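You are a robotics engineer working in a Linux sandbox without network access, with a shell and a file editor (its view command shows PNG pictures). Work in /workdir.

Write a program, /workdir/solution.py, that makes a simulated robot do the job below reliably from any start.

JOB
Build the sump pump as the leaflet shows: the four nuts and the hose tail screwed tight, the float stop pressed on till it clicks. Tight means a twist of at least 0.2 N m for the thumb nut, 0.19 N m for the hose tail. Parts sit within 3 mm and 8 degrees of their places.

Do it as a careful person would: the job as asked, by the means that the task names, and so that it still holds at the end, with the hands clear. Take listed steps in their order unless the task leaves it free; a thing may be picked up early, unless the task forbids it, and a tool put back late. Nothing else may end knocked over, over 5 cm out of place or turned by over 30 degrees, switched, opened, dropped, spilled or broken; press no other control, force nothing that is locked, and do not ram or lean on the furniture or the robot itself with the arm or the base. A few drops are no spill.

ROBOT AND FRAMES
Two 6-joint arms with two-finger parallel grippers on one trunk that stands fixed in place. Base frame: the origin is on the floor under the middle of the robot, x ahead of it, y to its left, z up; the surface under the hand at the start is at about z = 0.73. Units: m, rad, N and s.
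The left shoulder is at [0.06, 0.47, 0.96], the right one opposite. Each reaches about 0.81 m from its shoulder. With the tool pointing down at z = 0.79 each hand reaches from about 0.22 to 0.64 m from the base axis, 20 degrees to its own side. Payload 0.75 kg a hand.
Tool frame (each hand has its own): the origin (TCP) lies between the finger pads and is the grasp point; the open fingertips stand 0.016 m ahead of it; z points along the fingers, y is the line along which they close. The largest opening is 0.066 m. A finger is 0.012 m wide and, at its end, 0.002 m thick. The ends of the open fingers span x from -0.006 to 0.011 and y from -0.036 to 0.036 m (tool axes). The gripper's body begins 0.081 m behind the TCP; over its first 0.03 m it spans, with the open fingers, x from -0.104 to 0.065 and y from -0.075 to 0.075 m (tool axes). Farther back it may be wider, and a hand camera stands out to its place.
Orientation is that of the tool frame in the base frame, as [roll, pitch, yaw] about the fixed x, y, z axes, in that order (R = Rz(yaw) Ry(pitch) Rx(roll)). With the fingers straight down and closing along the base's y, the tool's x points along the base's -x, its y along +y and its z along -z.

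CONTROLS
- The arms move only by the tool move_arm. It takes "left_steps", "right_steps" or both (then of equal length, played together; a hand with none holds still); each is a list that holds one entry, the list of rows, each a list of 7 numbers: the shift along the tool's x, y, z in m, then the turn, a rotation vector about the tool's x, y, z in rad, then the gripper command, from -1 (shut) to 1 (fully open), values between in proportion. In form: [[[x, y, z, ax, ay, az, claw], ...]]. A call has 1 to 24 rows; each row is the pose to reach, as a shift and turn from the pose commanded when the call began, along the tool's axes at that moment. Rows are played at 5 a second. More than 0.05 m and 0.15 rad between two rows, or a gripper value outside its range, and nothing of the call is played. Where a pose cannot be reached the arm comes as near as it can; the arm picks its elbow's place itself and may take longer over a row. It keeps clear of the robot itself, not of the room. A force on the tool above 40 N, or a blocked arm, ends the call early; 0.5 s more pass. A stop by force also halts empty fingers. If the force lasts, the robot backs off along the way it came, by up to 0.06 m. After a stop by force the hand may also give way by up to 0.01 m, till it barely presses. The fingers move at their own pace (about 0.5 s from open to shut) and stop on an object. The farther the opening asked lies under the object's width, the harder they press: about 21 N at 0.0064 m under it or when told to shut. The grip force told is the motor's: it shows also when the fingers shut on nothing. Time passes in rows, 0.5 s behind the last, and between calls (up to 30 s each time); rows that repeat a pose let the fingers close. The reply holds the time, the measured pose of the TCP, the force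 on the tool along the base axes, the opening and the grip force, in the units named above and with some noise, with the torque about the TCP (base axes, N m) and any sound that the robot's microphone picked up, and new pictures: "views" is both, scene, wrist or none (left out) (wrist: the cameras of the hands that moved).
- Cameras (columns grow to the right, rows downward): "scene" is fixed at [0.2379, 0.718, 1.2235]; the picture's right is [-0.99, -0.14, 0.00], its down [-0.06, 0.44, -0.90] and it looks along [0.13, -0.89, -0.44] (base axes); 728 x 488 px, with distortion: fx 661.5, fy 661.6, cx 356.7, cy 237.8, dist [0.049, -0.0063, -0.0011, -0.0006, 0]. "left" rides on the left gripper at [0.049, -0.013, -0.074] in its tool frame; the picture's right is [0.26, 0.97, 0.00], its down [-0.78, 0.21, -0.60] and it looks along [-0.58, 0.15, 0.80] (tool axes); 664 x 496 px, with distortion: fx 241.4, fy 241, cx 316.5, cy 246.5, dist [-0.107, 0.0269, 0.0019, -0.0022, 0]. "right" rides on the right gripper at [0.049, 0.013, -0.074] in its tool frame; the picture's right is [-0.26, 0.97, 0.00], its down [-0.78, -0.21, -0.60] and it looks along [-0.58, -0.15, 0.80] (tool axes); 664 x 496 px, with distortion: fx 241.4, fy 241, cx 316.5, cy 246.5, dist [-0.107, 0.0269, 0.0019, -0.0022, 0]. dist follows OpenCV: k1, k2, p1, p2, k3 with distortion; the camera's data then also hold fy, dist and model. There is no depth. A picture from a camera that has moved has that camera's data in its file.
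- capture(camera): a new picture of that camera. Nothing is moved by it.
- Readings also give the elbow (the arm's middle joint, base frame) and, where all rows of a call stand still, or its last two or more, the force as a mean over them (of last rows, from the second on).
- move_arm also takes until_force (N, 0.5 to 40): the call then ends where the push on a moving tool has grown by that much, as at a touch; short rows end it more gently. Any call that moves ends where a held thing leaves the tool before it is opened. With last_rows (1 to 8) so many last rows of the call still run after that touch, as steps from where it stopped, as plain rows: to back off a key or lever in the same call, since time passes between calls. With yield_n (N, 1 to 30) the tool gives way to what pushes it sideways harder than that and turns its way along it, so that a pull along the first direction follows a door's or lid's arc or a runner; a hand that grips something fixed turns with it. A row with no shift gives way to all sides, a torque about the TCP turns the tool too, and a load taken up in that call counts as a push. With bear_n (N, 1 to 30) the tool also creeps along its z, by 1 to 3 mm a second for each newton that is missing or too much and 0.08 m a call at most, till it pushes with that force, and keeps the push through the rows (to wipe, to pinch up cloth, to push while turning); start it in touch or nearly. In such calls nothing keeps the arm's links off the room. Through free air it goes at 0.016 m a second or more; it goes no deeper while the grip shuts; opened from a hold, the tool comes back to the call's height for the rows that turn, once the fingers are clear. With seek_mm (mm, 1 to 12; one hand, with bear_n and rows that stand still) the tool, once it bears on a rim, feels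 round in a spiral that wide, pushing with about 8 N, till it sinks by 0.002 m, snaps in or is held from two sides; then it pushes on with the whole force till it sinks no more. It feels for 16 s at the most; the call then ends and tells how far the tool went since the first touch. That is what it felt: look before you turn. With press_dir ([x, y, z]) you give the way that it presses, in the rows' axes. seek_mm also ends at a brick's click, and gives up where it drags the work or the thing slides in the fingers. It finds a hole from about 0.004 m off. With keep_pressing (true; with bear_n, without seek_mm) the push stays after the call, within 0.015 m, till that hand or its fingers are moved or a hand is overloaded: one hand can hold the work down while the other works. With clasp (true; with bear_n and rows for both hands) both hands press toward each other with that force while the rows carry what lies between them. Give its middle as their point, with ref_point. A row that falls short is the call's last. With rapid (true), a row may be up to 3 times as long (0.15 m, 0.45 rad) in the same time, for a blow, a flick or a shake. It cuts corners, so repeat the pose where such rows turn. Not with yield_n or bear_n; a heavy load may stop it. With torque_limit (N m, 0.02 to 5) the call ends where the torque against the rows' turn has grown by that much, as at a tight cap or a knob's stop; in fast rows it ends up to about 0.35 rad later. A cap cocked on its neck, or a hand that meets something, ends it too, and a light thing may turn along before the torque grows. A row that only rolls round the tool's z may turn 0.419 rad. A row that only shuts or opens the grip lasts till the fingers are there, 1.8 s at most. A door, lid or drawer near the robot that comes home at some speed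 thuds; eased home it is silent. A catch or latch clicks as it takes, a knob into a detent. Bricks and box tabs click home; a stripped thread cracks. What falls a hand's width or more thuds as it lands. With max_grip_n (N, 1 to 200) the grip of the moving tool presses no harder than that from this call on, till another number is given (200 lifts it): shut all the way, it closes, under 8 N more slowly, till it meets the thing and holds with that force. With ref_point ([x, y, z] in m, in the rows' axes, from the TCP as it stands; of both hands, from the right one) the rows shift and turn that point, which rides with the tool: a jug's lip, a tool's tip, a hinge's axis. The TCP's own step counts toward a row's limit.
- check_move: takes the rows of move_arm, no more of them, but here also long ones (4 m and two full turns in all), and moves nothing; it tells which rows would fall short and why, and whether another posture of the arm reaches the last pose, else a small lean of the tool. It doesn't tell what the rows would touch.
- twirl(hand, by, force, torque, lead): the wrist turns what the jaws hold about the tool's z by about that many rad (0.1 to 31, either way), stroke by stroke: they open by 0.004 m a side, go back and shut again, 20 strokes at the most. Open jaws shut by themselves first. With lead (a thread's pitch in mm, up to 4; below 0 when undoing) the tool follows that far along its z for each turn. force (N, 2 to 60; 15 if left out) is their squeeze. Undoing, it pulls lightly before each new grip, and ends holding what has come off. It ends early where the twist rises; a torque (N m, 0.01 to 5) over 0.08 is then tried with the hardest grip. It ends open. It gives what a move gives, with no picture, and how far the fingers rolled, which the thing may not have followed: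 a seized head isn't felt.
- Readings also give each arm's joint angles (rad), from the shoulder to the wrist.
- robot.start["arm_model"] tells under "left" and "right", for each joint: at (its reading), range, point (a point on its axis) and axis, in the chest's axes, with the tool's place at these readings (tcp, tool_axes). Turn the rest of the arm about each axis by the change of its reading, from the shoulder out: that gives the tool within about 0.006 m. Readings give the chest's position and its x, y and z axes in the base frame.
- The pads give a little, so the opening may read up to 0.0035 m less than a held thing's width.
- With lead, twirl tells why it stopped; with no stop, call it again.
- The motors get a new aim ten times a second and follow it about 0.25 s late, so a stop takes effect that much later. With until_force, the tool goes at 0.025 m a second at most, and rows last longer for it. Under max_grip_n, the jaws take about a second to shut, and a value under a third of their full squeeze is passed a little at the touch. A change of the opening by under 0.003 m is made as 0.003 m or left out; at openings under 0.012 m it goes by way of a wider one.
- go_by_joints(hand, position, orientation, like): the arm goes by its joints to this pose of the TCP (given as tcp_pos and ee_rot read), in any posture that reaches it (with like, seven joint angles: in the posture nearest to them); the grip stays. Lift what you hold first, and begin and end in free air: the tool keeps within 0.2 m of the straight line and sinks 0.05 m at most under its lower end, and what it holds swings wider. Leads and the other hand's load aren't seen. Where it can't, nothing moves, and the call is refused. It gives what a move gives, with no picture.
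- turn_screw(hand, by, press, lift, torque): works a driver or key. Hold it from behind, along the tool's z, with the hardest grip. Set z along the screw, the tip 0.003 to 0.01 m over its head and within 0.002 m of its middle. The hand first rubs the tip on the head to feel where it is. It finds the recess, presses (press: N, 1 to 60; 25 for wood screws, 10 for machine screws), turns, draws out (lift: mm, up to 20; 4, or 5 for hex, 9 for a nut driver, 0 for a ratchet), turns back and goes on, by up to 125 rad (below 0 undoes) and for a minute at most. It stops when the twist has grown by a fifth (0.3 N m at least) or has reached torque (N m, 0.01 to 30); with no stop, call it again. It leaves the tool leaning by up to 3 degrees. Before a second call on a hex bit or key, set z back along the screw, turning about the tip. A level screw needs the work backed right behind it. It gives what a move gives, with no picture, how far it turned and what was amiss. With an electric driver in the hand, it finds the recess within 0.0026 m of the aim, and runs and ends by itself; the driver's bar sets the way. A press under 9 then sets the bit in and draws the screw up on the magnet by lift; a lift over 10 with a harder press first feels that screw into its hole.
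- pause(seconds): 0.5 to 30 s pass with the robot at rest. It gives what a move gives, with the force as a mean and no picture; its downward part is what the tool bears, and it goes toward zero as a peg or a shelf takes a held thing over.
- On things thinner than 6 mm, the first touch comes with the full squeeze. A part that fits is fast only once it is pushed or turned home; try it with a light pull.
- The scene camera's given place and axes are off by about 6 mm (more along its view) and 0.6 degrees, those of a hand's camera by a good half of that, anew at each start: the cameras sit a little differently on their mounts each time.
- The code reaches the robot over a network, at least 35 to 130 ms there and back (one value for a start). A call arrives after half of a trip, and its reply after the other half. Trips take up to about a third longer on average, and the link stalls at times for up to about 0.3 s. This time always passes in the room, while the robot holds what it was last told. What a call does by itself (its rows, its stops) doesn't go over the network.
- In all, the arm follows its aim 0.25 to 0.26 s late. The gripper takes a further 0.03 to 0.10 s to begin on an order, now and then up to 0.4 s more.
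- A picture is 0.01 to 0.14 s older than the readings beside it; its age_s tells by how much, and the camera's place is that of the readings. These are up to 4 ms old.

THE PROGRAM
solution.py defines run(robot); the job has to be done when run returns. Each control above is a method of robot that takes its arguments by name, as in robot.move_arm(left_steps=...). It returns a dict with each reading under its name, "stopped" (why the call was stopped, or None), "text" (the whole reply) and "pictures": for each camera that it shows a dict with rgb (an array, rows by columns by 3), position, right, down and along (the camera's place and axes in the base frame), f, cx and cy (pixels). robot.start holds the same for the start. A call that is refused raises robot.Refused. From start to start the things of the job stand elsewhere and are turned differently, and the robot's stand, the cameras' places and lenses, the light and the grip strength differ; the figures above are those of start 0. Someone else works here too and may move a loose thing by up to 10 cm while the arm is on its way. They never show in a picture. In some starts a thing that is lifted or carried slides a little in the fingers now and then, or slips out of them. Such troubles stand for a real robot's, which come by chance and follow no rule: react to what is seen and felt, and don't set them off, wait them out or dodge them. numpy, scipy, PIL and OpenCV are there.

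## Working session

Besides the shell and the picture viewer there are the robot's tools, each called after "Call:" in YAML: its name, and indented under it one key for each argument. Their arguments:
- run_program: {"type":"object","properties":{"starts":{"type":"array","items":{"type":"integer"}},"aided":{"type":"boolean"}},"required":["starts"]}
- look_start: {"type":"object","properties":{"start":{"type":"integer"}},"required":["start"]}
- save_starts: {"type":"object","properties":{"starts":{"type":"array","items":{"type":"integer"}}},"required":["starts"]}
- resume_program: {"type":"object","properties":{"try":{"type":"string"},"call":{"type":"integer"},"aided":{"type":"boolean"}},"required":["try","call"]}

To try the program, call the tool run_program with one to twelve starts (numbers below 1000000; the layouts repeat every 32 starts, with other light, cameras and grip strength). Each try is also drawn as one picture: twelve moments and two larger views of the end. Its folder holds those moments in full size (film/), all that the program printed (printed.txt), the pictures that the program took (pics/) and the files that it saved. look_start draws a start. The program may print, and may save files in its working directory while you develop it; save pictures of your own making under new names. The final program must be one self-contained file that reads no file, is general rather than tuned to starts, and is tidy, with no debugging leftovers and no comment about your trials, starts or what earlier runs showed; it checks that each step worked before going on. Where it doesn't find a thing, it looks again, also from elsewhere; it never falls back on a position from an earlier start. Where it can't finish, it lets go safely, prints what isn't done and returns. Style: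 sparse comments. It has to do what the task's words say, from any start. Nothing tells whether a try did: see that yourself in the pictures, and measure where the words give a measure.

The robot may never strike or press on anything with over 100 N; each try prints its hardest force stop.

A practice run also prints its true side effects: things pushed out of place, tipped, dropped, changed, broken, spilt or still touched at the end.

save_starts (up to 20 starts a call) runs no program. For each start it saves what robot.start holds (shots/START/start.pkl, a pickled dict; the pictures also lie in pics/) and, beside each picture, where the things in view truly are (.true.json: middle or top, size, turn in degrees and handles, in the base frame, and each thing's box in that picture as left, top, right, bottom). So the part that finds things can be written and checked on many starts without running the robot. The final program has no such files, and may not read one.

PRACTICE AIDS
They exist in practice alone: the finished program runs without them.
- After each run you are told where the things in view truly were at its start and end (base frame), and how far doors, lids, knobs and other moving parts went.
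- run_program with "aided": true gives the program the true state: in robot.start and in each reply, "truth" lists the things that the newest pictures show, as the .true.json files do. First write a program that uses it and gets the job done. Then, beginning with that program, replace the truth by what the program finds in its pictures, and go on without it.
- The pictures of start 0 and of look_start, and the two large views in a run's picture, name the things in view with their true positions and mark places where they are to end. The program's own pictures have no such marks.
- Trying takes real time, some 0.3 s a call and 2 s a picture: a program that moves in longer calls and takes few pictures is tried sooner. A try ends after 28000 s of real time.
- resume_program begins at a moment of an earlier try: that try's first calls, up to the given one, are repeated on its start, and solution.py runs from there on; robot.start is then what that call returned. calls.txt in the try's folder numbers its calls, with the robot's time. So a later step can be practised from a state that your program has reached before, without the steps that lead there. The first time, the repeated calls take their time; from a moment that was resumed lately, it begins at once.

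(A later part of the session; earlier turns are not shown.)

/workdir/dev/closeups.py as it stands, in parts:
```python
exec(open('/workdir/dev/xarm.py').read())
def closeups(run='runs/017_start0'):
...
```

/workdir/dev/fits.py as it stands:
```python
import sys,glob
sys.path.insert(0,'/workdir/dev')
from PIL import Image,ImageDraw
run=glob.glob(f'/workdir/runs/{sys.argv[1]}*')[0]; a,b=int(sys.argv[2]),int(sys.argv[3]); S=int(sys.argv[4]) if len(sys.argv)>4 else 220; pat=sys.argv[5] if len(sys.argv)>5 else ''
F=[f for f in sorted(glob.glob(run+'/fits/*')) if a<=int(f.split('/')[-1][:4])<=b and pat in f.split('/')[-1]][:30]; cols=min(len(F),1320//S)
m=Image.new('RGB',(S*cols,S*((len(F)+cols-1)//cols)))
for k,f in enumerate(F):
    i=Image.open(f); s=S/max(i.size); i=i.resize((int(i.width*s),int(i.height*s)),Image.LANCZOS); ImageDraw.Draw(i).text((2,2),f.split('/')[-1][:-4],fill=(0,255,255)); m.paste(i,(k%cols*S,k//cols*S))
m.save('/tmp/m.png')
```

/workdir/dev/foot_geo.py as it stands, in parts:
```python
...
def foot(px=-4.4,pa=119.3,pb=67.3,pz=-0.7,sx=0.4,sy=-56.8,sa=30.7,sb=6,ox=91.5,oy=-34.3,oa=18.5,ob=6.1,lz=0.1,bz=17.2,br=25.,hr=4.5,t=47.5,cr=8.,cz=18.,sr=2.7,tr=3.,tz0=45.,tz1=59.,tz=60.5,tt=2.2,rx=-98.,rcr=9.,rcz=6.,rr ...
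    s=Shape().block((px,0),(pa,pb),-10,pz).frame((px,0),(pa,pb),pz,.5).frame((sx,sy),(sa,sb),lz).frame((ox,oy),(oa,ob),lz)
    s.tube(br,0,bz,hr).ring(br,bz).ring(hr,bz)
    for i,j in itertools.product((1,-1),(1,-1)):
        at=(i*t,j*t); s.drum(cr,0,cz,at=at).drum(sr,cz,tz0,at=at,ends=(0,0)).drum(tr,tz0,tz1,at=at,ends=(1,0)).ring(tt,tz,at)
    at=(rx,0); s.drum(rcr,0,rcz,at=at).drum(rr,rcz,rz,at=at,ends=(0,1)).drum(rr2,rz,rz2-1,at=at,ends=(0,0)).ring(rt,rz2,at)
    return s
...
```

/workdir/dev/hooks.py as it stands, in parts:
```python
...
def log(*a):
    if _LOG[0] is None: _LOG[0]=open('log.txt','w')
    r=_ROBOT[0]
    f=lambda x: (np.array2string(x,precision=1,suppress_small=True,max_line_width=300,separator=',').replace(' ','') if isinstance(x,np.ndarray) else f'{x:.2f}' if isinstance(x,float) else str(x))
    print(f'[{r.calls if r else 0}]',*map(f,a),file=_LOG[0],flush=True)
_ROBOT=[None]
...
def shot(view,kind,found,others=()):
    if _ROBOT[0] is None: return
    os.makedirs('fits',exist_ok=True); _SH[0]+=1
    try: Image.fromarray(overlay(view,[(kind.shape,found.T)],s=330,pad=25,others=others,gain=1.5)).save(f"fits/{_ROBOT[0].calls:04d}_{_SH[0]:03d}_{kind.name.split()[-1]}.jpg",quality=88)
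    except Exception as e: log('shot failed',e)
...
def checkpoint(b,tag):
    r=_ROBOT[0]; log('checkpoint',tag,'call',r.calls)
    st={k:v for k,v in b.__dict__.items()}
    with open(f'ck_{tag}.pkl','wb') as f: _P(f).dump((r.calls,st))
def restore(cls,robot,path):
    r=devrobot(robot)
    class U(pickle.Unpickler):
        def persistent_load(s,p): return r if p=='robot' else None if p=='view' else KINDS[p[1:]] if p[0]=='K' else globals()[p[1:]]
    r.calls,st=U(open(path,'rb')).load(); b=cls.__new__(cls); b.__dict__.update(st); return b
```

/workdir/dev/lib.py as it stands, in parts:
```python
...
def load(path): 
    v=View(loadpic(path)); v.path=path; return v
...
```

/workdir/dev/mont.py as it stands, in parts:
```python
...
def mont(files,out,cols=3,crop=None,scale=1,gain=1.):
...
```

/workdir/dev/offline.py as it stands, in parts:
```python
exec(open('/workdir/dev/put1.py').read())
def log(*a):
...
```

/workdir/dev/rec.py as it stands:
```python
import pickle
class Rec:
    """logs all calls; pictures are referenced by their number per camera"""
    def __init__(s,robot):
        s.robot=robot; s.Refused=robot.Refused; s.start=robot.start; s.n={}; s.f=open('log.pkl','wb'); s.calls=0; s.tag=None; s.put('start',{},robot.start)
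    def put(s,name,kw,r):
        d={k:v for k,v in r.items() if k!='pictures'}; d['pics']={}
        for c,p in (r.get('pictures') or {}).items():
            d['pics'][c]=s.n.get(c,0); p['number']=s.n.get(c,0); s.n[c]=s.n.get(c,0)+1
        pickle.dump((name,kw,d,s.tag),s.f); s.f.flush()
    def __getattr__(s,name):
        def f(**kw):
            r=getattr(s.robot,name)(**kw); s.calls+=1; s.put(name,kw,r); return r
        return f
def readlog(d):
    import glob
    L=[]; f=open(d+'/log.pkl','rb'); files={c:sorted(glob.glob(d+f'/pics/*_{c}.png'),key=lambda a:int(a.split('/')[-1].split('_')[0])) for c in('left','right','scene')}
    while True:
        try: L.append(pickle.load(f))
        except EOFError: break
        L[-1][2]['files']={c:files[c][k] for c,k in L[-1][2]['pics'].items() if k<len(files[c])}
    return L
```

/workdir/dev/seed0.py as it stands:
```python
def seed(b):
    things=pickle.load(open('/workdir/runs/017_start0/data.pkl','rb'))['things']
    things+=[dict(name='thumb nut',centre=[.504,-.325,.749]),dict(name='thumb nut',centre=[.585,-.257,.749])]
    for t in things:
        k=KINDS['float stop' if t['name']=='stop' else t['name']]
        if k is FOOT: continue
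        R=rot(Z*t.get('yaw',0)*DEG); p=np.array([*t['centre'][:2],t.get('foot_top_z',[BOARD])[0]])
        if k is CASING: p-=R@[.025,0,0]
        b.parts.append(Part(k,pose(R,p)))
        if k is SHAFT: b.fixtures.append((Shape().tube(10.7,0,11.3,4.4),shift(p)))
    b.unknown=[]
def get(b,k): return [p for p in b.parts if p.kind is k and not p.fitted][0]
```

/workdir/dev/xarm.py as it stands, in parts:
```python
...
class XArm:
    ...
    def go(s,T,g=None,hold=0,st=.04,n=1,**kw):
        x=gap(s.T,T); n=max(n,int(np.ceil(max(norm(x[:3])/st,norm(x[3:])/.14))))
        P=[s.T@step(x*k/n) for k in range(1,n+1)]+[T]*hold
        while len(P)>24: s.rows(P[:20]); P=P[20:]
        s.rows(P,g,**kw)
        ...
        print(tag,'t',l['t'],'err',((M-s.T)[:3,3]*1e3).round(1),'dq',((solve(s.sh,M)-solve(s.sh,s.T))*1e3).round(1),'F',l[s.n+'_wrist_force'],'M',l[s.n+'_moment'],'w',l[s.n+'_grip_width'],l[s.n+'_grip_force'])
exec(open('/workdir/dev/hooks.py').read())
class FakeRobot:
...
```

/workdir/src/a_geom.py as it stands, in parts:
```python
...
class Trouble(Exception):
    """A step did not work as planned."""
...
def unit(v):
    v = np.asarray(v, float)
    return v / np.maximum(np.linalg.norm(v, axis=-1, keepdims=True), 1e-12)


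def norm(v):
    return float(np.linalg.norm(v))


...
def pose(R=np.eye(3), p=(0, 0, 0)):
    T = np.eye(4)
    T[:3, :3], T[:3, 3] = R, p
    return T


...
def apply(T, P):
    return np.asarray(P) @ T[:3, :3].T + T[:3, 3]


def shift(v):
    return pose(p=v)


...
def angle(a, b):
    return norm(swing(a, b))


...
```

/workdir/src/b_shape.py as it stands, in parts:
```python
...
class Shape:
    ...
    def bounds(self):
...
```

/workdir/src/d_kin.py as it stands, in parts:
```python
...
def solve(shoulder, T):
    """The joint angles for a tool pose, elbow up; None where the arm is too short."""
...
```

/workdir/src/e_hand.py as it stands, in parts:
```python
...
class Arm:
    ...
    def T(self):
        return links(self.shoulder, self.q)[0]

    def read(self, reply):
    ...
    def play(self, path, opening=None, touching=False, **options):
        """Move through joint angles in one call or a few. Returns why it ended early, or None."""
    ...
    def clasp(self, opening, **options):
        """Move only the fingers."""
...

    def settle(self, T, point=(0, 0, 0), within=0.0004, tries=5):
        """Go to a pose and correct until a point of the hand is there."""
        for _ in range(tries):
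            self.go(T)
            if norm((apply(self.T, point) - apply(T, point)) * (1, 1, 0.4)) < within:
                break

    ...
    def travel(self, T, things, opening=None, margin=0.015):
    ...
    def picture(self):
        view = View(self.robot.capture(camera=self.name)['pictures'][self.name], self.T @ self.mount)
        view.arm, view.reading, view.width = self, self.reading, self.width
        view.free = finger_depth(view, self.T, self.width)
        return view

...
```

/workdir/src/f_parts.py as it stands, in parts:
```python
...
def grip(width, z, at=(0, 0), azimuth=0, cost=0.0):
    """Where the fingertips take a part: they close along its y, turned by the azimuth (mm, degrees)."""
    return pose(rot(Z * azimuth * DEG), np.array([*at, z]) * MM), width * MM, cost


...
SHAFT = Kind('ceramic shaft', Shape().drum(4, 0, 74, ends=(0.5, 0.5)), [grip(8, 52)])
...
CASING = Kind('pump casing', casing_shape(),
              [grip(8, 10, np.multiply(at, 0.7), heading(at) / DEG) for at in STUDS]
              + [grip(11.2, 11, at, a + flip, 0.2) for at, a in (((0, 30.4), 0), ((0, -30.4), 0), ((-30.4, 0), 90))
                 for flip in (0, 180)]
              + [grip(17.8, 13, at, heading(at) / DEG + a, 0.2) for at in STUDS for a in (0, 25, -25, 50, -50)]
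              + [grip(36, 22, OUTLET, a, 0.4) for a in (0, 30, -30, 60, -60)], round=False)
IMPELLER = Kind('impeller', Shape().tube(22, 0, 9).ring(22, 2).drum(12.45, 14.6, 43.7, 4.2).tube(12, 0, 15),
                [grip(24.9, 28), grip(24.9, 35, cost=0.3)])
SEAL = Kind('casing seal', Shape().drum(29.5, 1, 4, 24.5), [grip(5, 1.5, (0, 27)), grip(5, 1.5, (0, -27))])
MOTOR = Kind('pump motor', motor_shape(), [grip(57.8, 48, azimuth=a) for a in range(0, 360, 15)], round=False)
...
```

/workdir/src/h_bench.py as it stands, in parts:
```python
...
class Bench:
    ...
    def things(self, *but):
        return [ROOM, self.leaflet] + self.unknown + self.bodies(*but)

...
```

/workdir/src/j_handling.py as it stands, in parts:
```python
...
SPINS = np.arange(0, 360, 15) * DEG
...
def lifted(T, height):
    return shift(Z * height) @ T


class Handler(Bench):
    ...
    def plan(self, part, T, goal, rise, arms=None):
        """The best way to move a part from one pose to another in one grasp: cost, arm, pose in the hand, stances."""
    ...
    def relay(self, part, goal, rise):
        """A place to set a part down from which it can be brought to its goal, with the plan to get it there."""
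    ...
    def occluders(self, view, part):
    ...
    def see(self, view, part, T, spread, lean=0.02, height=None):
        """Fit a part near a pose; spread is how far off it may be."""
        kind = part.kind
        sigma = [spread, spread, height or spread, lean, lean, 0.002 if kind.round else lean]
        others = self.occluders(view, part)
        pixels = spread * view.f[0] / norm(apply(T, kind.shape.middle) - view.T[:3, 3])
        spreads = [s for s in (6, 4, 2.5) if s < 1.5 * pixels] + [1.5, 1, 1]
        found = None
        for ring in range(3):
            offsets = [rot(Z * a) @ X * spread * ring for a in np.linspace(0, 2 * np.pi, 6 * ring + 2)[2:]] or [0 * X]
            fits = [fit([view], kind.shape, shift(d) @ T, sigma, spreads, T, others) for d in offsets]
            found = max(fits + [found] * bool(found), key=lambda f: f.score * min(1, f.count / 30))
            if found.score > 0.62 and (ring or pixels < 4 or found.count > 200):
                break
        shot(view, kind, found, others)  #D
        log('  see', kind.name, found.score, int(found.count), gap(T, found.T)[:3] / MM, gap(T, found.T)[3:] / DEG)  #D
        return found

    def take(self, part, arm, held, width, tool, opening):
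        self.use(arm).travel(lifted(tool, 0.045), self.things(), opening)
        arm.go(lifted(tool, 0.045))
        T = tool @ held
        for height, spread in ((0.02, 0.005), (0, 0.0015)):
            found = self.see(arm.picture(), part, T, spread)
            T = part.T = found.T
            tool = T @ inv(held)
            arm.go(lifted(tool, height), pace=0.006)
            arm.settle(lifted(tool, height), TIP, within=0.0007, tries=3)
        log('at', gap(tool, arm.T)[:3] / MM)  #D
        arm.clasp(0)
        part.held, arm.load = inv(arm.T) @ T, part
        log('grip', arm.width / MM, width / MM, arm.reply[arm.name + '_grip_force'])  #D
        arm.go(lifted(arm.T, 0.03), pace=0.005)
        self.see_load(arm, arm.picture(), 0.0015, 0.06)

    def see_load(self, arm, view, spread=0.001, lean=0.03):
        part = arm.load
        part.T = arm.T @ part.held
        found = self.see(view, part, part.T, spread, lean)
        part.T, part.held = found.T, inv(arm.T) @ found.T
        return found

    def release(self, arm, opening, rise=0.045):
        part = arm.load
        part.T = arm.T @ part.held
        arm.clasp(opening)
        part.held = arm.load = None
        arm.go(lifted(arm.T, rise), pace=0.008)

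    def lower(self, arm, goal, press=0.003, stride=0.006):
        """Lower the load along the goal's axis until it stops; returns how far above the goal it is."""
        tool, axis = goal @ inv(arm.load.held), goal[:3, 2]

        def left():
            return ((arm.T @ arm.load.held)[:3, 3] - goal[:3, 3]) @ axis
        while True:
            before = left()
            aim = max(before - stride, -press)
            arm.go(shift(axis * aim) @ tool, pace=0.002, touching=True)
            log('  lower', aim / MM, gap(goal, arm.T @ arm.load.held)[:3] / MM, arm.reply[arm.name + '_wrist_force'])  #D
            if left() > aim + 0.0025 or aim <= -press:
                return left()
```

```bash
cd /workdir; sed -n '/plan pump/,$p' runs/022_start0/log.txt; python3 dev/fits.py 022 190 999 260
```

```text
[177] plan pump casing 1.33 left 24.00 0.00 0.53
[180]   see pump casing 0.78 636 [-0.8,-0.2,0.2] [0.3,-0.3,0.]
[185]   see pump casing 0.78 765 [-0.,-0.,0.] [0.1,-0.1,0.1]
[187] at [-0.4,-0.2,-0.5]
[188] grip 17.10 17.80 20.90
[190]   see pump casing 0.75 661 [-1.9,0.4,-3.7] [-1.1,3.3,0.9]
[193]   see pump casing 0.76 667 [-0.5,0.2,-0.8] [-0.3,0.8,0.3]
[193]   see pump foot 0.67 259 [-1.4,-0.4,-0.5] [0.3,0.7,0.1]
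[199]   see pump casing 0.75 672 [-0.2,0.1,-0.4] [-0.1,0.3,0.1]
[199]   see pump foot 0.68 248 [0.1,-0.7,-0.1] [0.,-0.,-0.1]
[205]   lower 41.13 [-0.1,0.6,43.6] [0.5, 0.3, 0.1]
[206]   lower 37.61 [-0.1,0.3,40.2] [0.6, 0.5, 0.0]
[207]   see pump casing 0.75 675 [-0.2,0.1,-0.4] [-0.1,0.3,0.1]
[210]   see pump foot 0.60 241 [-0.2,0.9,-0.6] [-0.3,-0.1,0.1]
[210]   see pump casing 0.22 692 [-0.9,-1.9,-6.5] [-1.9,2.2,1.6]
[210] RESULT pump casing 40.25 [-0.9,-2.6,51.1] 2.72
[210] checkpoint casing call 210
[210] plan impeller 1.42 right 0.00 0.00 1.12
[215]   see impeller 0.83 107 [-5.8,-0.8,-0.4] [-0.4,0.1,0.]
[219]   see impeller 0.69 111 [0.2,-0.5,-0.7] [-0.1,0.,0.]
[223] at [-0.9,-0.8,0.5]
[224] grip 23.80 24.90 20.80
[226]   see impeller 0.66 138 [-0.6,-1.3,-2.3] [1.7,4.3,-0.]
[228]   see impeller 0.66 139 [-0.2,0.,0.1] [-0.1,0.2,0.]
[228]   see ceramic shaft 0.13 1 [0.8,-0.2,0.] [-0.,-0.1,-0.]
[232]   see impeller 0.67 138 [-0.1,-0.,0.2] [-0.2,0.,0.]
[232]   see ceramic shaft 0.00 0 [-0.,0.,-0.] [-0.,-0.,0.]
[238]   lower 50.55 [0.2,0.,50.7] [-0.2, -0.3, 0.4]
[239]   lower 44.72 [0.5,0.8,46.6] [1.2, 0.8, 2.9]
[240]   lower 40.58 [2.2,2.2,46.4] [0.6, 0.4, 7.2]
[241]   see impeller 0.67 138 [-0.,-0.,0.] [0.,0.,0.]
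[244]   see ceramic shaft 0.00 0 [-1.7,1.1,0.] [0.,0.,0.]
[244]   see impeller 0.27 114 [0.,-3.9,1.] [2.4,-0.3,0.]
[244] RESULT impeller 46.38 [2.3,2.1,73.6] 2.85
[244] checkpoint impeller call 244
```

View /tmp/m.png

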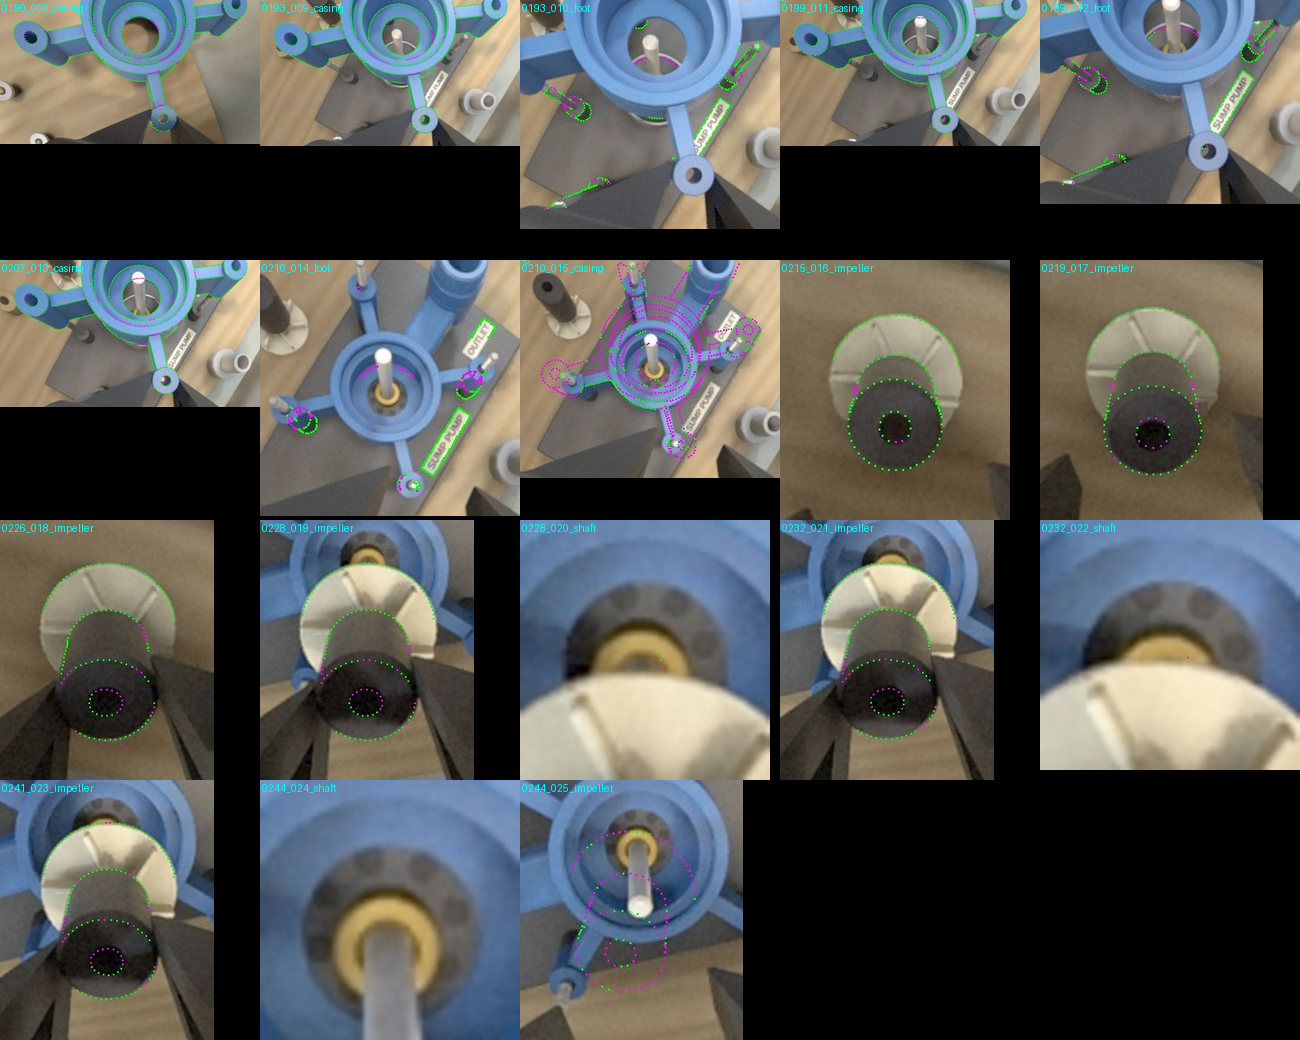

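```bash
cd /workdir; export OMP_NUM_THREADS=1; python3 - <<'E'
s=open('/workdir/src/j_handling.py').read()
a=s.index("    def lower(self")
s=s[:a]+'''    def lower(self, arm, goal, floor, stride, force=0.0045):
        """Lower the load along the goal's axis to a height over the goal; False if it is held up on the way."""
        tool, axis = goal @ inv(arm.load.held), goal[:3, 2]
        aim = arm.height(goal)
        while aim > floor:
            aim = max(aim - stride, floor)
            arm.go(shift(axis * aim) @ tool, pace=0.002, touching=True)
            log('  lower', aim / MM, gap(goal, arm.T @ arm.load.held)[:3] / MM, arm.reply[arm.name + '_wrist_force'])  #D
            if arm.height(goal) > aim + force:
                return False
        return arm.height(goal) < floor + 0.003

    def wiggle(self, arm, goal, radius, press=0.0035):
        """Circle with the load while it presses lightly; True if it sinks."""
        before, poses = arm.height(goal), []
        for k in range(24):
            r = radius * min((k + 1) / 12, (23 - k) / 3, 1)
            poses.append(goal @ shift((r * np.cos(0.8 * k), r * np.sin(0.8 * k), before - press)) @ inv(arm.load.held))
        arm.follow(poses, touching=True)
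        log('  wiggle', radius / MM, gap(goal, arm.T @ arm.load.held)[:3] / MM, arm.reply[arm.name + '_wrist_force'])  #D
        return arm.height(goal) < before - 0.0015
'''
open('/workdir/src/j_handling.py','w').write(s)
s=open('/workdir/src/e_hand.py').read()
s=s.replace('''    def settle(self''','''    def follow(self, poses, opening=None, **options):
        path = [solve(self.shoulder, T) for T in poses]
        if any(q is None for q in path):
            raise Trouble(f'the {self.name} arm cannot reach a pose')
        return self.play(path, opening, **options)

    def height(self, goal):
        """How far the load is above a pose, along that pose's axis."""
        return (inv(goal) @ self.T @ self.load.held)[2, 3]

    def settle(self''')
open('/workdir/src/e_hand.py','w').write(s)
E
cat > dev/put1.py <<'E'
exec(open('/workdir/dev/xarm.py').read()); exec(open('/workdir/dev/seed0.py').read())
def fetch(b,part,base,home,clear):
    goal=base.T@home; pl=b.plan(part,part.T,goal,clear+.015)
    if pl is None:
        t=time.time(); c,T,(cost,arm,held,width,take,put)=b.relay(part,goal,clear+.015)
        log('relay',c,T[:3,3]*1e3,cost,arm.name,angle(held[:3,2],-Z)/DEG,take[0],put[0],time.time()-t)
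        b.take(part,arm,held,width,*take[1:]); T=put[1]@held
        arm.travel(lifted(T,.03)@inv(part.held),b.things()); b.see_load(arm,arm.picture()); arm.settle(lifted(T,.008)@inv(part.held),within=.001); b.lower(arm,T,-.008,.004); b.release(arm,put[2])
        part.T=b.see(arm.picture(),part,part.T,.003).T
        pl=b.plan(part,part.T,goal,clear+.015)
    cost,arm,held,width,take,put=pl
    log('plan',part.kind.name,cost,arm.name,angle(held[:3,2],-Z)/DEG,take[0],put[0])
    b.take(part,arm,held,width,*take[1:])
    return arm,inv(base.T)@put[1]@held,put[2]
def move_foot(b,T):
    D=T@inv(b.foot.T)
    for p in b.parts:
        if p.fitted: p.T=D@p.T
def look_base(b,v,base,sp):
    f=b.see(v,b.foot,b.foot.T,sp)
    if f.score>.5 and f.count>60: move_foot(b,f.T)
    if base.kind is SHAFT:
        f=max((fit([v],SHAFT.shape,b.foot.T@shift(Z*.004)@pose(rot(d)),[.0004,.0004,.0005,.05,.05,.002],(3,2,1,1),b.foot.T@shift(Z*.004),b.occluders(v,base)) for d in [0*X]+[rot(Z*a)@X*.04 for a in SPINS[::4]]),key=lambda f:f.score)
        log('  shaft',f.score,f.count,gap(b.foot.T,f.T)[3:]/DEG); shot(v,SHAFT,f,b.occluders(v,base))
        if f.count>20: base.T=f.T
    elif base is not b.foot: base.T=b.see(v,base,base.T,.001).T
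def put(b,part,base,home,entry,clear=None,release=True,peek=0,floor=-.005):
    clear=clear or entry
    arm,home,opening=fetch(b,part,base,home,clear)
    tool=base.T@shift(Z*(clear+.015))@home@inv(part.held)
    arm.travel(shift(-unit(tool[:3,0]*(1,1,0))*peek)@tool,b.things())
    for h,sp in((clear+.008,.004),(entry+.004,.001)):
        v=arm.picture(); b.see_load(arm,v); look_base(b,v,base,sp)
        arm.settle(base.T@shift(Z*h)@home@inv(part.held),part.held[:3,3],tries=2)
    arm.settle(base.T@shift(Z*(entry+.002))@home@inv(part.held),part.held[:3,3],tries=3); goal=base.T@home
    log('  start',gap(goal,arm.T@part.held)[:3]/MM,gap(goal,arm.T@part.held)[3:]/DEG)
    for r in (.0015,.003,.003,None):
        ok=b.lower(arm,goal,max(entry-.01,floor),.003) and b.lower(arm,goal,floor,.006)
        if arm.height(goal)<.002 or r is None: break
        b.wiggle(arm,goal,r)
    left=arm.height(goal); v=arm.picture(); b.see_load(arm,v)
    if not release or left>.004: checkpoint(b,'held'); assert not release; return arm
    arm.go(arm.T,touching=True); b.release(arm,opening); part.fitted=True
    v=arm.picture(); look_base(b,v,b.foot,.001); part.T=b.see(v,part,part.T,.002).T
    log('RESULT',part.kind.name,left/MM,(inv(b.foot.T)@part.T)[:3,3]/MM,angle(part.T[:3,2],Z)/DEG)
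    checkpoint(b,part.kind.name.split()[-1])
def fitted(b,k): return [p for p in b.parts if p.kind is k and p.fitted][0]
E
cat > solution.py <<'E'
exec(open('/workdir/dev/put1.py').read())
def run(robot):
    b=restore(Handler,robot,'/workdir/runs/022_start0/ck_casing.pkl')
    ca=fitted(b,CASING); ca.T=b.foot.T@shift(Z*.0172)
    sh=fitted(b,SHAFT); sh.T=b.foot.T@shift(Z*.004)
    put(b,get(b,IMPELLER),sh,shift(Z*.0222),.052,peek=.025)
    put(b,get(b,SEAL),ca,shift(Z*.0191),.005,.042)
    m=get(b,MOTOR)
    put(b,m,b.foot,shift(Z*.041),.02,.038)
E
```

```text
(no output)
```

Call:
resume_program:
  try: "022_start0"
  call: 59

```text
start 0: the program crashed; ended at 95 s after 1 calls; force stops 0; side effects: sp shaft is still touched; picture: runs/023_start0/film.png
truly, at the start (base frame, m): pump foot middle [0.427, -0.157, 0.794], turned -89.0 degrees; inlet screen middle [0.55, -0.043, 0.75], turned -95.0 degrees; ceramic shaft middle [0.571, -0.1, 0.779], turned -89.0 degrees; thrust bush middle [0.319, -0.136, 0.746], turned 70.0 degrees; pump casing middle [0.581, 0.185, 0.764], turned 168.0 degrees; impeller middle [0.536, -0.171, 0.764], turned 13.0 degrees; casing seal middle [0.569, -0.31, 0.754], turned -89.0 degrees; pump motor middle [0.543, -0.533, 0.781], turned 164.0 degrees; stud washer middle [0.425, 0.01, 0.751], turned -89.0 degrees; stud washer middle [0.425, 0.062, 0.751], turned -89.0 degrees; stud washer middle [0.37, 0.01, 0.751], turned -89.0 degrees; stud washer middle [0.37, 0.062, 0.751], turned -89.0 degrees; check valve middle [0.316, 0.163, 0.759], turned 38.0 degrees; switch float middle [0.415, -0.515, 0.76], turned -21.0 degrees; thumb nut middle [0.336, -0.453, 0.749], turned -96.0 degrees; thumb nut middle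 [0.392, -0.398, 0.749], turned 144.0 degrees
truly, at the end (base frame, m): pump foot middle [0.427, -0.157, 0.794], turned -89.0 degrees; inlet screen middle [0.55, -0.043, 0.75], turned -95.0 degrees; ceramic shaft middle [0.427, -0.161, 0.795], turned -76.0 degrees; thrust bush middle [0.319, -0.136, 0.746], turned 70.0 degrees; pump casing middle [0.581, 0.185, 0.764], turned 168.0 degrees; impeller middle [0.536, -0.171, 0.764], turned 13.0 degrees; casing seal middle [0.569, -0.31, 0.754], turned -89.0 degrees; pump motor middle [0.543, -0.533, 0.781], turned 164.0 degrees; stud washer middle [0.425, 0.01, 0.751], turned -89.0 degrees; stud washer middle [0.425, 0.062, 0.751], turned -89.0 degrees; stud washer middle [0.37, 0.01, 0.751], turned -89.0 degrees; stud washer middle [0.37, 0.062, 0.751], turned -89.0 degrees; check valve middle [0.316, 0.163, 0.759], turned 38.0 degrees; switch float middle [0.415, -0.515, 0.76], turned -21.0 degrees; thumb nut middle [0.336, -0.453, 0.749], turned -96.0 degrees; thumb nut middle [0.392, -0.398, 0.749], turned 144.0 degrees
Traceback (most recent call last):
  File "solution.py", line 6, in run
    put(b,get(b,IMPELLER),sh,shift(Z*.0222),.052,peek=.025)
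    ~~~^^^^^^^^^^^^^^^^^^^^^^^^^^^^^^^^^^^^^^^^^^^^^^^^^^^^
  File "<string>", line 29, in put
  File "<string>", line 13, in fetch
  File "/workdir/src/j_handling.py", line 111, in take
    self.use(arm).travel(lifted(tool, 0.045), self.things(), opening)
    ~~~~~~~~^^^^^
  File "/workdir/src/h_bench.py", line 33, in use
    self.park(other)
    ~~~~~~~~~^^^^^^^
  File "/workdir/src/h_bench.py", line 39, in park
    arm.travel(T, self.things())
    ~~~~~~~~~~^^^^^^^^^^^^^^^^^^
  File "/workdir/src/e_hand.py", line 231, in travel
    raise Trouble(f'the {self.name} arm was stopped on its way')
<run_path>.Trouble: the left arm was stopped on its way
```

```bash
cd /workdir; head -2 runs/022_start0/calls.txt; tail -2 runs/022_start0/calls.txt; ls runs | tail -1; cat runs/023_start0/log.txt
```

```text
1 0.1 s capture
2 1.6 s go_by_joints
243 338.4 s move_arm
244 338.5 s capture
023_start0
[210] plan impeller 0.01 right 0.00 0.00 0.01
[211]    !! left None ['left hand out of reach, approached as far as the arm can: row 13 (row 13: the arm is stretched; short by 0.014 m and 0.035 rad)']
```

Call:
resume_program:
  try: "022_start0"
  call: 210

```text
start 0: the program crashed; ended at 347 s after 44 calls; force stops 0; side effects: none; picture: runs/024_start0/film.png
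truly, at the start (base frame, m): pump foot middle [0.427, -0.157, 0.794], turned -89.0 degrees; inlet screen middle [0.55, -0.043, 0.75], turned -95.0 degrees; ceramic shaft middle [0.571, -0.1, 0.779], turned -89.0 degrees; thrust bush middle [0.319, -0.136, 0.746], turned 70.0 degrees; pump casing middle [0.581, 0.185, 0.764], turned 168.0 degrees; impeller middle [0.536, -0.171, 0.764], turned 13.0 degrees; casing seal middle [0.569, -0.31, 0.754], turned -89.0 degrees; pump motor middle [0.543, -0.533, 0.781], turned 164.0 degrees; stud washer middle [0.425, 0.01, 0.751], turned -89.0 degrees; stud washer middle [0.425, 0.062, 0.751], turned -89.0 degrees; stud washer middle [0.37, 0.01, 0.751], turned -89.0 degrees; stud washer middle [0.37, 0.062, 0.751], turned -89.0 degrees; check valve middle [0.316, 0.163, 0.759], turned 38.0 degrees; switch float middle [0.415, -0.515, 0.76], turned -21.0 degrees; thumb nut middle [0.336, -0.453, 0.749], turned -96.0 degrees; thumb nut middle [0.392, -0.398, 0.749], turned 144.0 degrees
truly, at the end (base frame, m): pump foot middle [0.427, -0.157, 0.794], turned -89.0 degrees; inlet screen middle [0.426, -0.161, 0.762], turned -91.0 degrees; ceramic shaft middle [0.427, -0.162, 0.795], turned -71.0 degrees; thrust bush middle [0.427, -0.162, 0.776], turned 61.0 degrees; pump casing middle [0.428, -0.186, 0.794], turned -89.0 degrees; impeller middle [0.428, -0.162, 0.803], turned 31.0 degrees; casing seal middle [0.569, -0.31, 0.754], turned -89.0 degrees; pump motor middle [0.543, -0.533, 0.781], turned 164.0 degrees; stud washer middle [0.37, 0.01, 0.751], turned -89.0 degrees; stud washer middle [0.37, 0.062, 0.751], turned -89.0 degrees; check valve middle [0.316, 0.163, 0.759], turned 38.0 degrees; switch float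 middle [0.415, -0.515, 0.76], turned -21.0 degrees; thumb nut middle [0.336, -0.453, 0.749], turned -96.0 degrees; thumb nut middle [0.392, -0.398, 0.749], turned 144.0 degrees; thumb nut middle [0.504, -0.325, 0.749], turned 25.0 degrees; thumb nut middle [0.592, -0.255, 0.749], turned 89.0 degrees
Traceback (most recent call last):
  File "solution.py", line 7, in run
    put(b,get(b,SEAL),ca,shift(Z*.0191),.005,.042)
    ~~~^^^^^^^^^^^^^^^^^^^^^^^^^^^^^^^^^^^^^^^^^^^
  File "<string>", line 29, in put
  File "<string>", line 5, in fetch
TypeError: cannot unpack non-iterable NoneType object
```

```bash
cd /workdir; cat runs/024_start0/log.txt; python3 dev/fits.py 024 0 999 220
```

```text
[210] plan impeller 0.01 right 0.00 0.00 0.01
[215]   see impeller 0.79 107 [-5.6,-1.,-0.7] [-0.6,0.1,-0.]
[220]   see impeller 0.68 157 [-0.2,-0.2,-0.4] [0.1,-0.1,0.]
[223] at [-0.2,-0.2,0.7]
[224] grip 23.80 24.90 20.70
[226]   see impeller 0.69 135 [0.3,-0.2,-1.3] [1.8,4.7,-0.]
[228]   see impeller 0.70 135 [-0.1,-0.2,0.1] [-0.4,0.2,-0.]
[228]   see pump foot 0.81 221 [-0.3,-0.5,0.9] [-0.1,-0.2,-0.1]
[228]   shaft 0.75 23.65 [-2.4,1.2,-0.]
[231]   see impeller 0.72 135 [0.,0.,-0.] [0.1,-0.1,0.]
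[231]   see pump foot 0.84 258 [0.2,-0.,0.1] [0.,-0.,-0.1]
[231]   shaft 0.26 1.66 [0.,0.1,0.]
[236]   start [0.4,0.5,54.2] [0.2,-0.,-0.2]
[237]   lower 51.18 [1.3,0.,52.4] [-0.1, 0.2, 0.1]
[238]   lower 48.18 [1.1,-0.4,49.2] [-0.1, -0.5, -0.4]
[239]   lower 45.18 [1.,0.1,46.8] [0.9, 0.3, -0.6]
[240]   lower 42.18 [0.7,-0.1,42.6] [1.2, 0.2, 1.0]
[241]   lower 42.00 [0.7,-0.1,42.3] [-0.4, -0.8, 0.5]
[242]   lower 36.26 [1.4,-0.4,37.1] [0.7, -0.5, 0.4]
[243]   lower 30.26 [2.6,-0.5,34.3] [-1.4, -0.5, 2.9]
[244]   lower 24.26 [1.,-0.3,25.7] [0.3, -0.4, -0.5]
[245]   lower 18.26 [0.8,-0.1,19.4] [0.9, -0.5, 0.0]
[246]   lower 12.26 [1.2,-0.1,13.5] [0.6, -0.8, 0.7]
[247]   lower 6.26 [1.1,0.4,7.] [-0.5, 0.0, 0.3]
[248]   lower 0.26 [0.9,0.7,1.6] [-0.1, 1.3, -0.4]
[249]   lower -5.00 [1.3,-0.4,-4.2] [0.5, 0.3, 1.6]
[250]   see impeller 0.62 115 [-0.4,0.1,-0.3] [0.2,1.4,0.]
[254]   see pump foot 0.83 247 [0.1,0.2,-0.1] [0.1,-0.1,0.1]
[254]   see impeller 0.70 106 [-0.4,0.5,-1.3] [-0.6,0.6,0.]
[254] RESULT impeller -4.19 [-0.3,1.2,20.4] 3.20
[254] checkpoint impeller call 254
```

```bash
cd /workdir; python3 - <<'E'
import glob,sys
sys.path.insert(0,'dev')
from mont import mont
F=sorted(glob.glob('runs/024_start0/fits/*impeller*'))
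mont([F[i] for i in (1,2,5,6)],'/tmp/m.png',4)
E
ls runs/024_start0/film
```

```text
00_192s.png
01_227s.png
02_239s.png
03_239s.png
04_252s.png
05_266s.png
06_281s.png
07_301s.png
08_317s.png
09_317s.png
10_334s.png
11_347s.png
```

View /tmp/m.png

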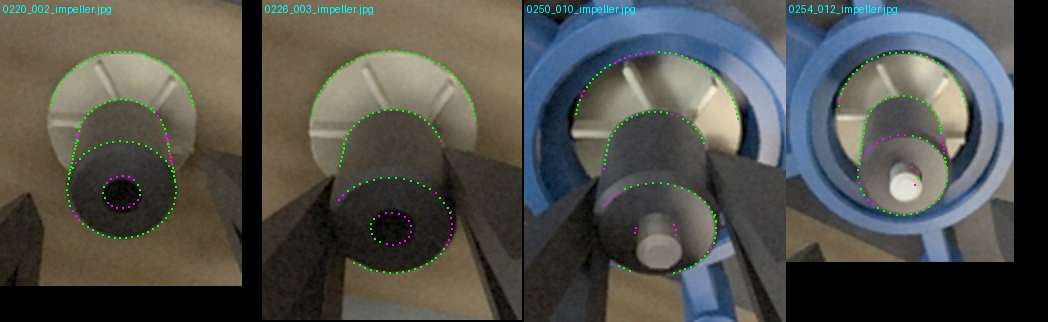

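```bash
cd /workdir; python3 - <<'E'
s=open('/workdir/dev/rec.py').read()
s=s.replace("p['number']=s.n.get(c,0);","p['number']=s.n.get(c,0); s.truth=r.get('truth');")
s=s.replace("s.tag=None;","s.tag=None; s.truth=None;")
open('/workdir/dev/rec.py','w').write(s)
s=open('/workdir/dev/hooks.py').read()
s+='''
def truly(kind,T):
    r=_ROBOT[0]
    if r is None or not r.truth: return ''
    lo,hi=kind.shape.bounds(); m=apply(T,(lo+hi)/2); c=[t for t in r.truth if t['name']==kind.name]
    if not c: return ''
    t=min(c,key=lambda t:norm(m-t['centre'])); d=(m-t['centre'])*1e3
    return f"| err {d[0]:.1f},{d[1]:.1f},{d[2]:.1f} tilt {angle(T[:3,2],Z)/DEG:.1f}/{t['tilt']}"
'''
open('/workdir/dev/hooks.py','w').write(s)
s=open('/workdir/src/j_handling.py').read()
s=s.replace("gap(T, found.T)[3:] / DEG)  #D","gap(T, found.T)[3:] / DEG, truly(kind, found.T))  #D")
s=s.replace("        arm.clasp(0)\n","        arm.clasp(width - 0.005 if part.kind is SEAL else 0)\n")
open('/workdir/src/j_handling.py','w').write(s)
s=open('/workdir/src/f_parts.py').read()
s=s.replace("[grip(5, 1.5, (0, 27)), grip(5, 1.5, (0, -27))]","[grip(59, 1)]")
open('/workdir/src/f_parts.py','w').write(s)
E
cat > solution.py <<'E'
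exec(open('/workdir/dev/put1.py').read())
def run(robot):
    b=restore(Handler,robot,'/workdir/runs/022_start0/ck_casing.pkl')
    ca=fitted(b,CASING); ca.T=b.foot.T@shift(Z*.0172)
    sh=fitted(b,SHAFT); sh.T=b.foot.T@shift(Z*.004)
    put(b,get(b,IMPELLER),sh,shift(Z*.0222),.052,peek=.025,floor=-.009)
    put(b,get(b,SEAL),ca,shift(Z*.023),.003,.04)
    m=get(b,MOTOR)
    put(b,m,b.foot,shift(Z*.041),.02,.038)
E
```

```text
(no output)
```

Call:
resume_program:
  try: "022_start0"
  call: 210
  aided: true

```text
start 0: the program ran to its end; ended at 422 s after 110 calls; force stops 0; side effects: none; picture: runs/025_start0/film.png
truly, at the start (base frame, m): pump foot middle [0.427, -0.157, 0.794], turned -89.0 degrees; inlet screen middle [0.55, -0.043, 0.75], turned -95.0 degrees; ceramic shaft middle [0.571, -0.1, 0.779], turned -89.0 degrees; thrust bush middle [0.319, -0.136, 0.746], turned 70.0 degrees; pump casing middle [0.581, 0.185, 0.764], turned 168.0 degrees; impeller middle [0.536, -0.171, 0.764], turned 13.0 degrees; casing seal middle [0.569, -0.31, 0.754], turned -89.0 degrees; pump motor middle [0.543, -0.533, 0.781], turned 164.0 degrees; stud washer middle [0.425, 0.01, 0.751], turned -89.0 degrees; stud washer middle [0.425, 0.062, 0.751], turned -89.0 degrees; stud washer middle [0.37, 0.01, 0.751], turned -89.0 degrees; stud washer middle [0.37, 0.062, 0.751], turned -89.0 degrees; check valve middle [0.316, 0.163, 0.759], turned 38.0 degrees; switch float middle [0.415, -0.515, 0.76], turned -21.0 degrees; thumb nut middle [0.336, -0.453, 0.749], turned -96.0 degrees; thumb nut middle [0.392, -0.398, 0.749], turned 144.0 degrees
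truly, at the end (base frame, m): pump foot middle [0.427, -0.157, 0.794], turned -89.0 degrees; inlet screen middle [0.426, -0.161, 0.762], turned -91.0 degrees; ceramic shaft middle [0.427, -0.162, 0.795], turned -74.0 degrees; thrust bush middle [0.427, -0.162, 0.776], turned 60.0 degrees; pump casing middle [0.427, -0.186, 0.794], turned -89.0 degrees; impeller middle [0.428, -0.162, 0.803], turned 30.0 degrees; casing seal middle [0.568, -0.311, 0.754], turned -89.0 degrees; pump motor middle [0.427, -0.162, 0.835], turned -90.0 degrees; stud washer middle [0.425, 0.01, 0.751], turned -89.0 degrees; stud washer middle [0.425, 0.062, 0.751], turned -89.0 degrees; stud washer middle [0.37, 0.01, 0.751], turned -89.0 degrees; stud washer middle [0.37, 0.062, 0.751], turned -89.0 degrees; check valve middle [0.316, 0.163, 0.759], turned 38.0 degrees; switch float middle [0.415, -0.515, 0.76], turned -21.0 degrees; thumb nut middle [0.336, -0.453, 0.749], turned -96.0 degrees; thumb nut middle [0.392, -0.398, 0.749], turned 144.0 degrees
```

```bash
cd /workdir; cat runs/025_start0/log.txt; python3 dev/fits.py 025 256 999 220
```

```text
[210] plan impeller 0.01 right 0.00 0.00 0.01
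[215]   see impeller 0.83 107 [-5.9,-0.9,-0.7] [-0.3,0.1,-0.] | err -4.9,-3.4,-0.8 tilt 0.3/0
[220]   see impeller 0.74 157 [0.4,-0.1,0.2] [-0.,-0.2,0.] | err -4.6,-3.4,-0.6 tilt 0.3/0
[222] at [0.2,0.3,0.7]
[223] grip 23.80 24.90 20.90
[225]   see impeller 0.67 134 [-0.2,0.4,-2.7] [1.2,4.8,0.] | err -3.1,-3.3,-2.7 tilt 5.1/0
[227]   see impeller 0.72 130 [-0.,-0.2,-0.1] [-0.4,0.2,-0.] | err -3.8,-1.5,-4.6 tilt 0.8/5
[227]   see pump foot 0.81 225 [-0.1,-0.3,0.9] [-0.2,-0.1,-0.] | err -5.5,-2.6,0.9 tilt 0.2/0
[227]   shaft 0.70 23.66 [-2.3,1.1,0.]
[230]   see impeller 0.71 133 [0.1,0.,-0.2] [0.4,0.,-0.] | err -3.4,-0.8,-4.5 tilt 2.9/5
[230]   see pump foot 0.84 257 [0.1,0.1,0.] [0.2,-0.2,-0.] | err -5.6,-2.5,0.9 tilt 0.5/0
[230]   shaft 0.26 2.53 [0.,0.2,-0.]
[235]   start [-0.1,-0.7,54.] [-0.1,-0.,0.1]
[236]   lower 50.95 [0.1,0.2,50.8] [-0.3, -0.6, -0.7]
[237]   lower 47.95 [0.1,-0.,48.3] [-0.2, -0.1, 0.8]
[238]   lower 44.95 [0.2,0.1,45.5] [0.1, 0.2, 0.0]
[239]   lower 42.00 [0.5,0.6,42.4] [0.1, -0.2, 0.2]
[240]   lower 36.35 [0.9,1.7,36.7] [0.6, 1.3, -0.5]
[241]   lower 30.35 [1.9,0.6,32.8] [0.3, -0.9, 5.2]
[242]   lower 24.35 [1.3,0.3,25.7] [0.4, -0.8, 1.4]
[243]   lower 18.35 [1.,0.5,18.3] [-1.0, -0.1, -0.3]
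[244]   lower 12.35 [0.5,0.1,12.7] [0.1, -0.8, -0.6]
[245]   lower 6.35 [0.6,-0.2,7.1] [1.0, -0.6, 0.1]
[246]   lower 0.35 [1.,-0.3,1.] [0.6, -0.9, 0.7]
[247]   lower -5.65 [1.,-0.3,-4.1] [-0.1, -1.2, 3.2]
[248]   lower -9.00 [1.2,-0.4,-4.2] [-1.6, -1.1, 6.3]
[249]   see impeller 0.64 114 [-0.3,-0.,-0.] [0.,1.1,-0.] | err -3.0,-1.6,-4.3 tilt 2.5/3
[253]   see pump foot 0.84 249 [-0.2,0.1,-0.] [0.,-0.,-0.] | err -5.5,-2.3,0.8 tilt 0.5/0
[253]   see impeller 0.72 106 [-0.1,0.4,-1.5] [-0.1,0.4,0.] | err -4.1,-1.8,-5.5 tilt 2.7/0
[253] RESULT impeller -4.17 [-0.5,1.3,20.8] 2.74
[253] checkpoint impeller call 253
[253] plan casing seal 1.07 right 0.00 0.12 0.96
[256]   see casing seal 0.82 268 [-8.2,-2.3,1.6] [-0.9,-0.4,0.] | err -7.3,-4.4,2.1 tilt 1.0/0
[261]   see casing seal 0.80 372 [0.1,-0.2,0.3] [0.2,-0.6,0.] | err -7.2,-4.7,2.4 tilt 1.2/0
[265] at [-0.8,0.6,0.2]
[266] grip 54.30 59.00 0.50
[268]   see casing seal 0.23 328 [-1.2,3.6,-2.5] [4.2,-5.9,-0.] | err -8.3,-0.5,30.2 tilt 7.7/0
[270]   see casing seal 0.21 330 [-0.8,-1.,-0.8] [0.7,1.3,0.] | err -147.6,146.7,99.9 tilt 1.4/0
[270]   see pump foot 0.86 222 [0.1,0.2,0.1] [0.1,-0.1,0.] | err -5.4,-2.4,0.9 tilt 0.6/0
[270]   see pump casing 0.71 645 [-0.6,0.9,0.1] [0.1,0.7,0.1] | err -5.8,-3.1,0.0 tilt 0.5/0
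[273]   see casing seal 0.22 354 [-1.9,-1.6,-1.1] [-2.3,-0.9,-0.] | err -146.3,143.6,89.5 tilt 3.0/0
[273]   see pump foot 0.86 239 [0.1,-0.1,-0.1] [-0.,0.1,-0.] | err -5.4,-2.5,0.8 tilt 0.5/0
[273]   see pump casing 0.71 644 [-0.1,0.,0.] [0.,-0.1,-0.] | err -5.9,-3.1,-0.1 tilt 0.5/0
[278]   start [0.2,-1.1,4.] [-0.1,0.,-0.]
[279]   lower 1.04 [-0.,-0.9,1.5] [0.0, -0.1, 0.6]
[280]   lower -1.96 [-0.1,-0.,-1.8] [1.0, -0.6, 0.8]
[281]   lower -4.96 [-0.1,0.4,-4.2] [1.5, 0.3, 1.4]
[282]   lower -5.00 [-0.2,0.5,-4.3] [0.2, 0.7, 1.1]
[283]   lower -5.00 [-0.3,0.6,-4.4] [0.3, -0.5, 1.0]
[284]   see casing seal 0.60 209 [-0.2,0.,-1.2] [-0.4,0.6,0.] | err -146.3,147.1,38.0 tilt 0.6/0
[288]   see pump foot 0.84 248 [0.,0.,-0.1] [-0.,-0.1,0.] | err -5.4,-2.5,0.7 tilt 0.6/0
[288]   see casing seal 0.57 159 [-0.,-0.4,-0.3] [0.2,-0.2,-0.] | err -147.0,147.2,37.9 tilt 0.2/0
[288] RESULT casing seal -4.42 [-0.7,-0.6,34.7] 0.22
[288] checkpoint seal call 288
[288] plan pump motor 0.06 right 0.00 0.01 0.05
[291]   see pump motor 0.67 491 [9.2,5.5,4.6] [0.1,0.2,-1.6] | err -10.4,-2.7,4.6 tilt 0.2/0
[294]   see pump motor 0.67 642 [-0.3,0.1,-0.] [-0.,0.1,-0.] | err -10.2,-2.9,4.5 tilt 0.3/0
[296] at [-0.1,-0.,0.4]
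[297] grip 57.70 57.80 21.00
[299]   see pump motor 0.68 588 [-0.3,0.1,-0.4] [0.,0.4,0.] | err -10.5,-2.8,4.7 tilt 0.3/1
[301]   see pump motor 0.72 588 [0.1,-0.,0.] [-0.,-0.1,0.] | err -6.2,-0.9,1.3 tilt 1.2/1
[301]   see pump foot 0.83 67 [-0.5,-0.9,-0.5] [0.3,0.2,0.1] | err -6.4,-2.1,0.2 tilt 0.7/0
[304]   see pump motor 0.72 588 [0.,-0.,0.] [-0.,-0.,0.1] | err -6.7,-1.0,1.4 tilt 0.5/0
[304]   see pump foot 0.84 112 [0.1,0.1,0.4] [0.1,0.2,-0.1] | err -6.4,-2.4,0.6 tilt 0.7/0
[309]   start [0.4,0.,21.3] [-0.,-0.,-0.1]
[310]   lower 18.30 [1.2,0.1,19.] [-0.2, -0.5, -0.8]
[311]   lower 15.30 [0.8,0.6,18.6] [-1.2, -0.3, 2.3]
[312]   lower 12.30 [0.9,0.7,11.6] [0.1, 1.6, -4.7]
[313]   lower 10.00 [1.1,0.6,8.6] [0.3, -1.1, -4.3]
[314]   lower 2.58 [0.9,0.2,2.3] [0.1, 0.9, -2.6]
[315]   lower -3.42 [-0.,0.7,1.2] [-0.1, 0.8, 5.7]
[316]   see pump motor 0.69 576 [0.6,-0.5,0.2] [-0.5,-0.7,0.] | err -6.5,-2.5,0.9 tilt 0.7/0
[320]   see pump foot 0.81 183 [0.2,0.1,0.1] [-0.6,-0.4,-0.] | err -5.9,-2.3,0.6 tilt 0.6/0
[320]   see pump motor 0.68 498 [-0.3,-0.2,-0.5] [0.4,0.4,0.1] | err -6.1,-2.0,1.0 tilt 0.7/0
[320] RESULT pump motor 1.21 [0.2,-0.1,42.4] 0.70
[320] checkpoint motor call 320
```

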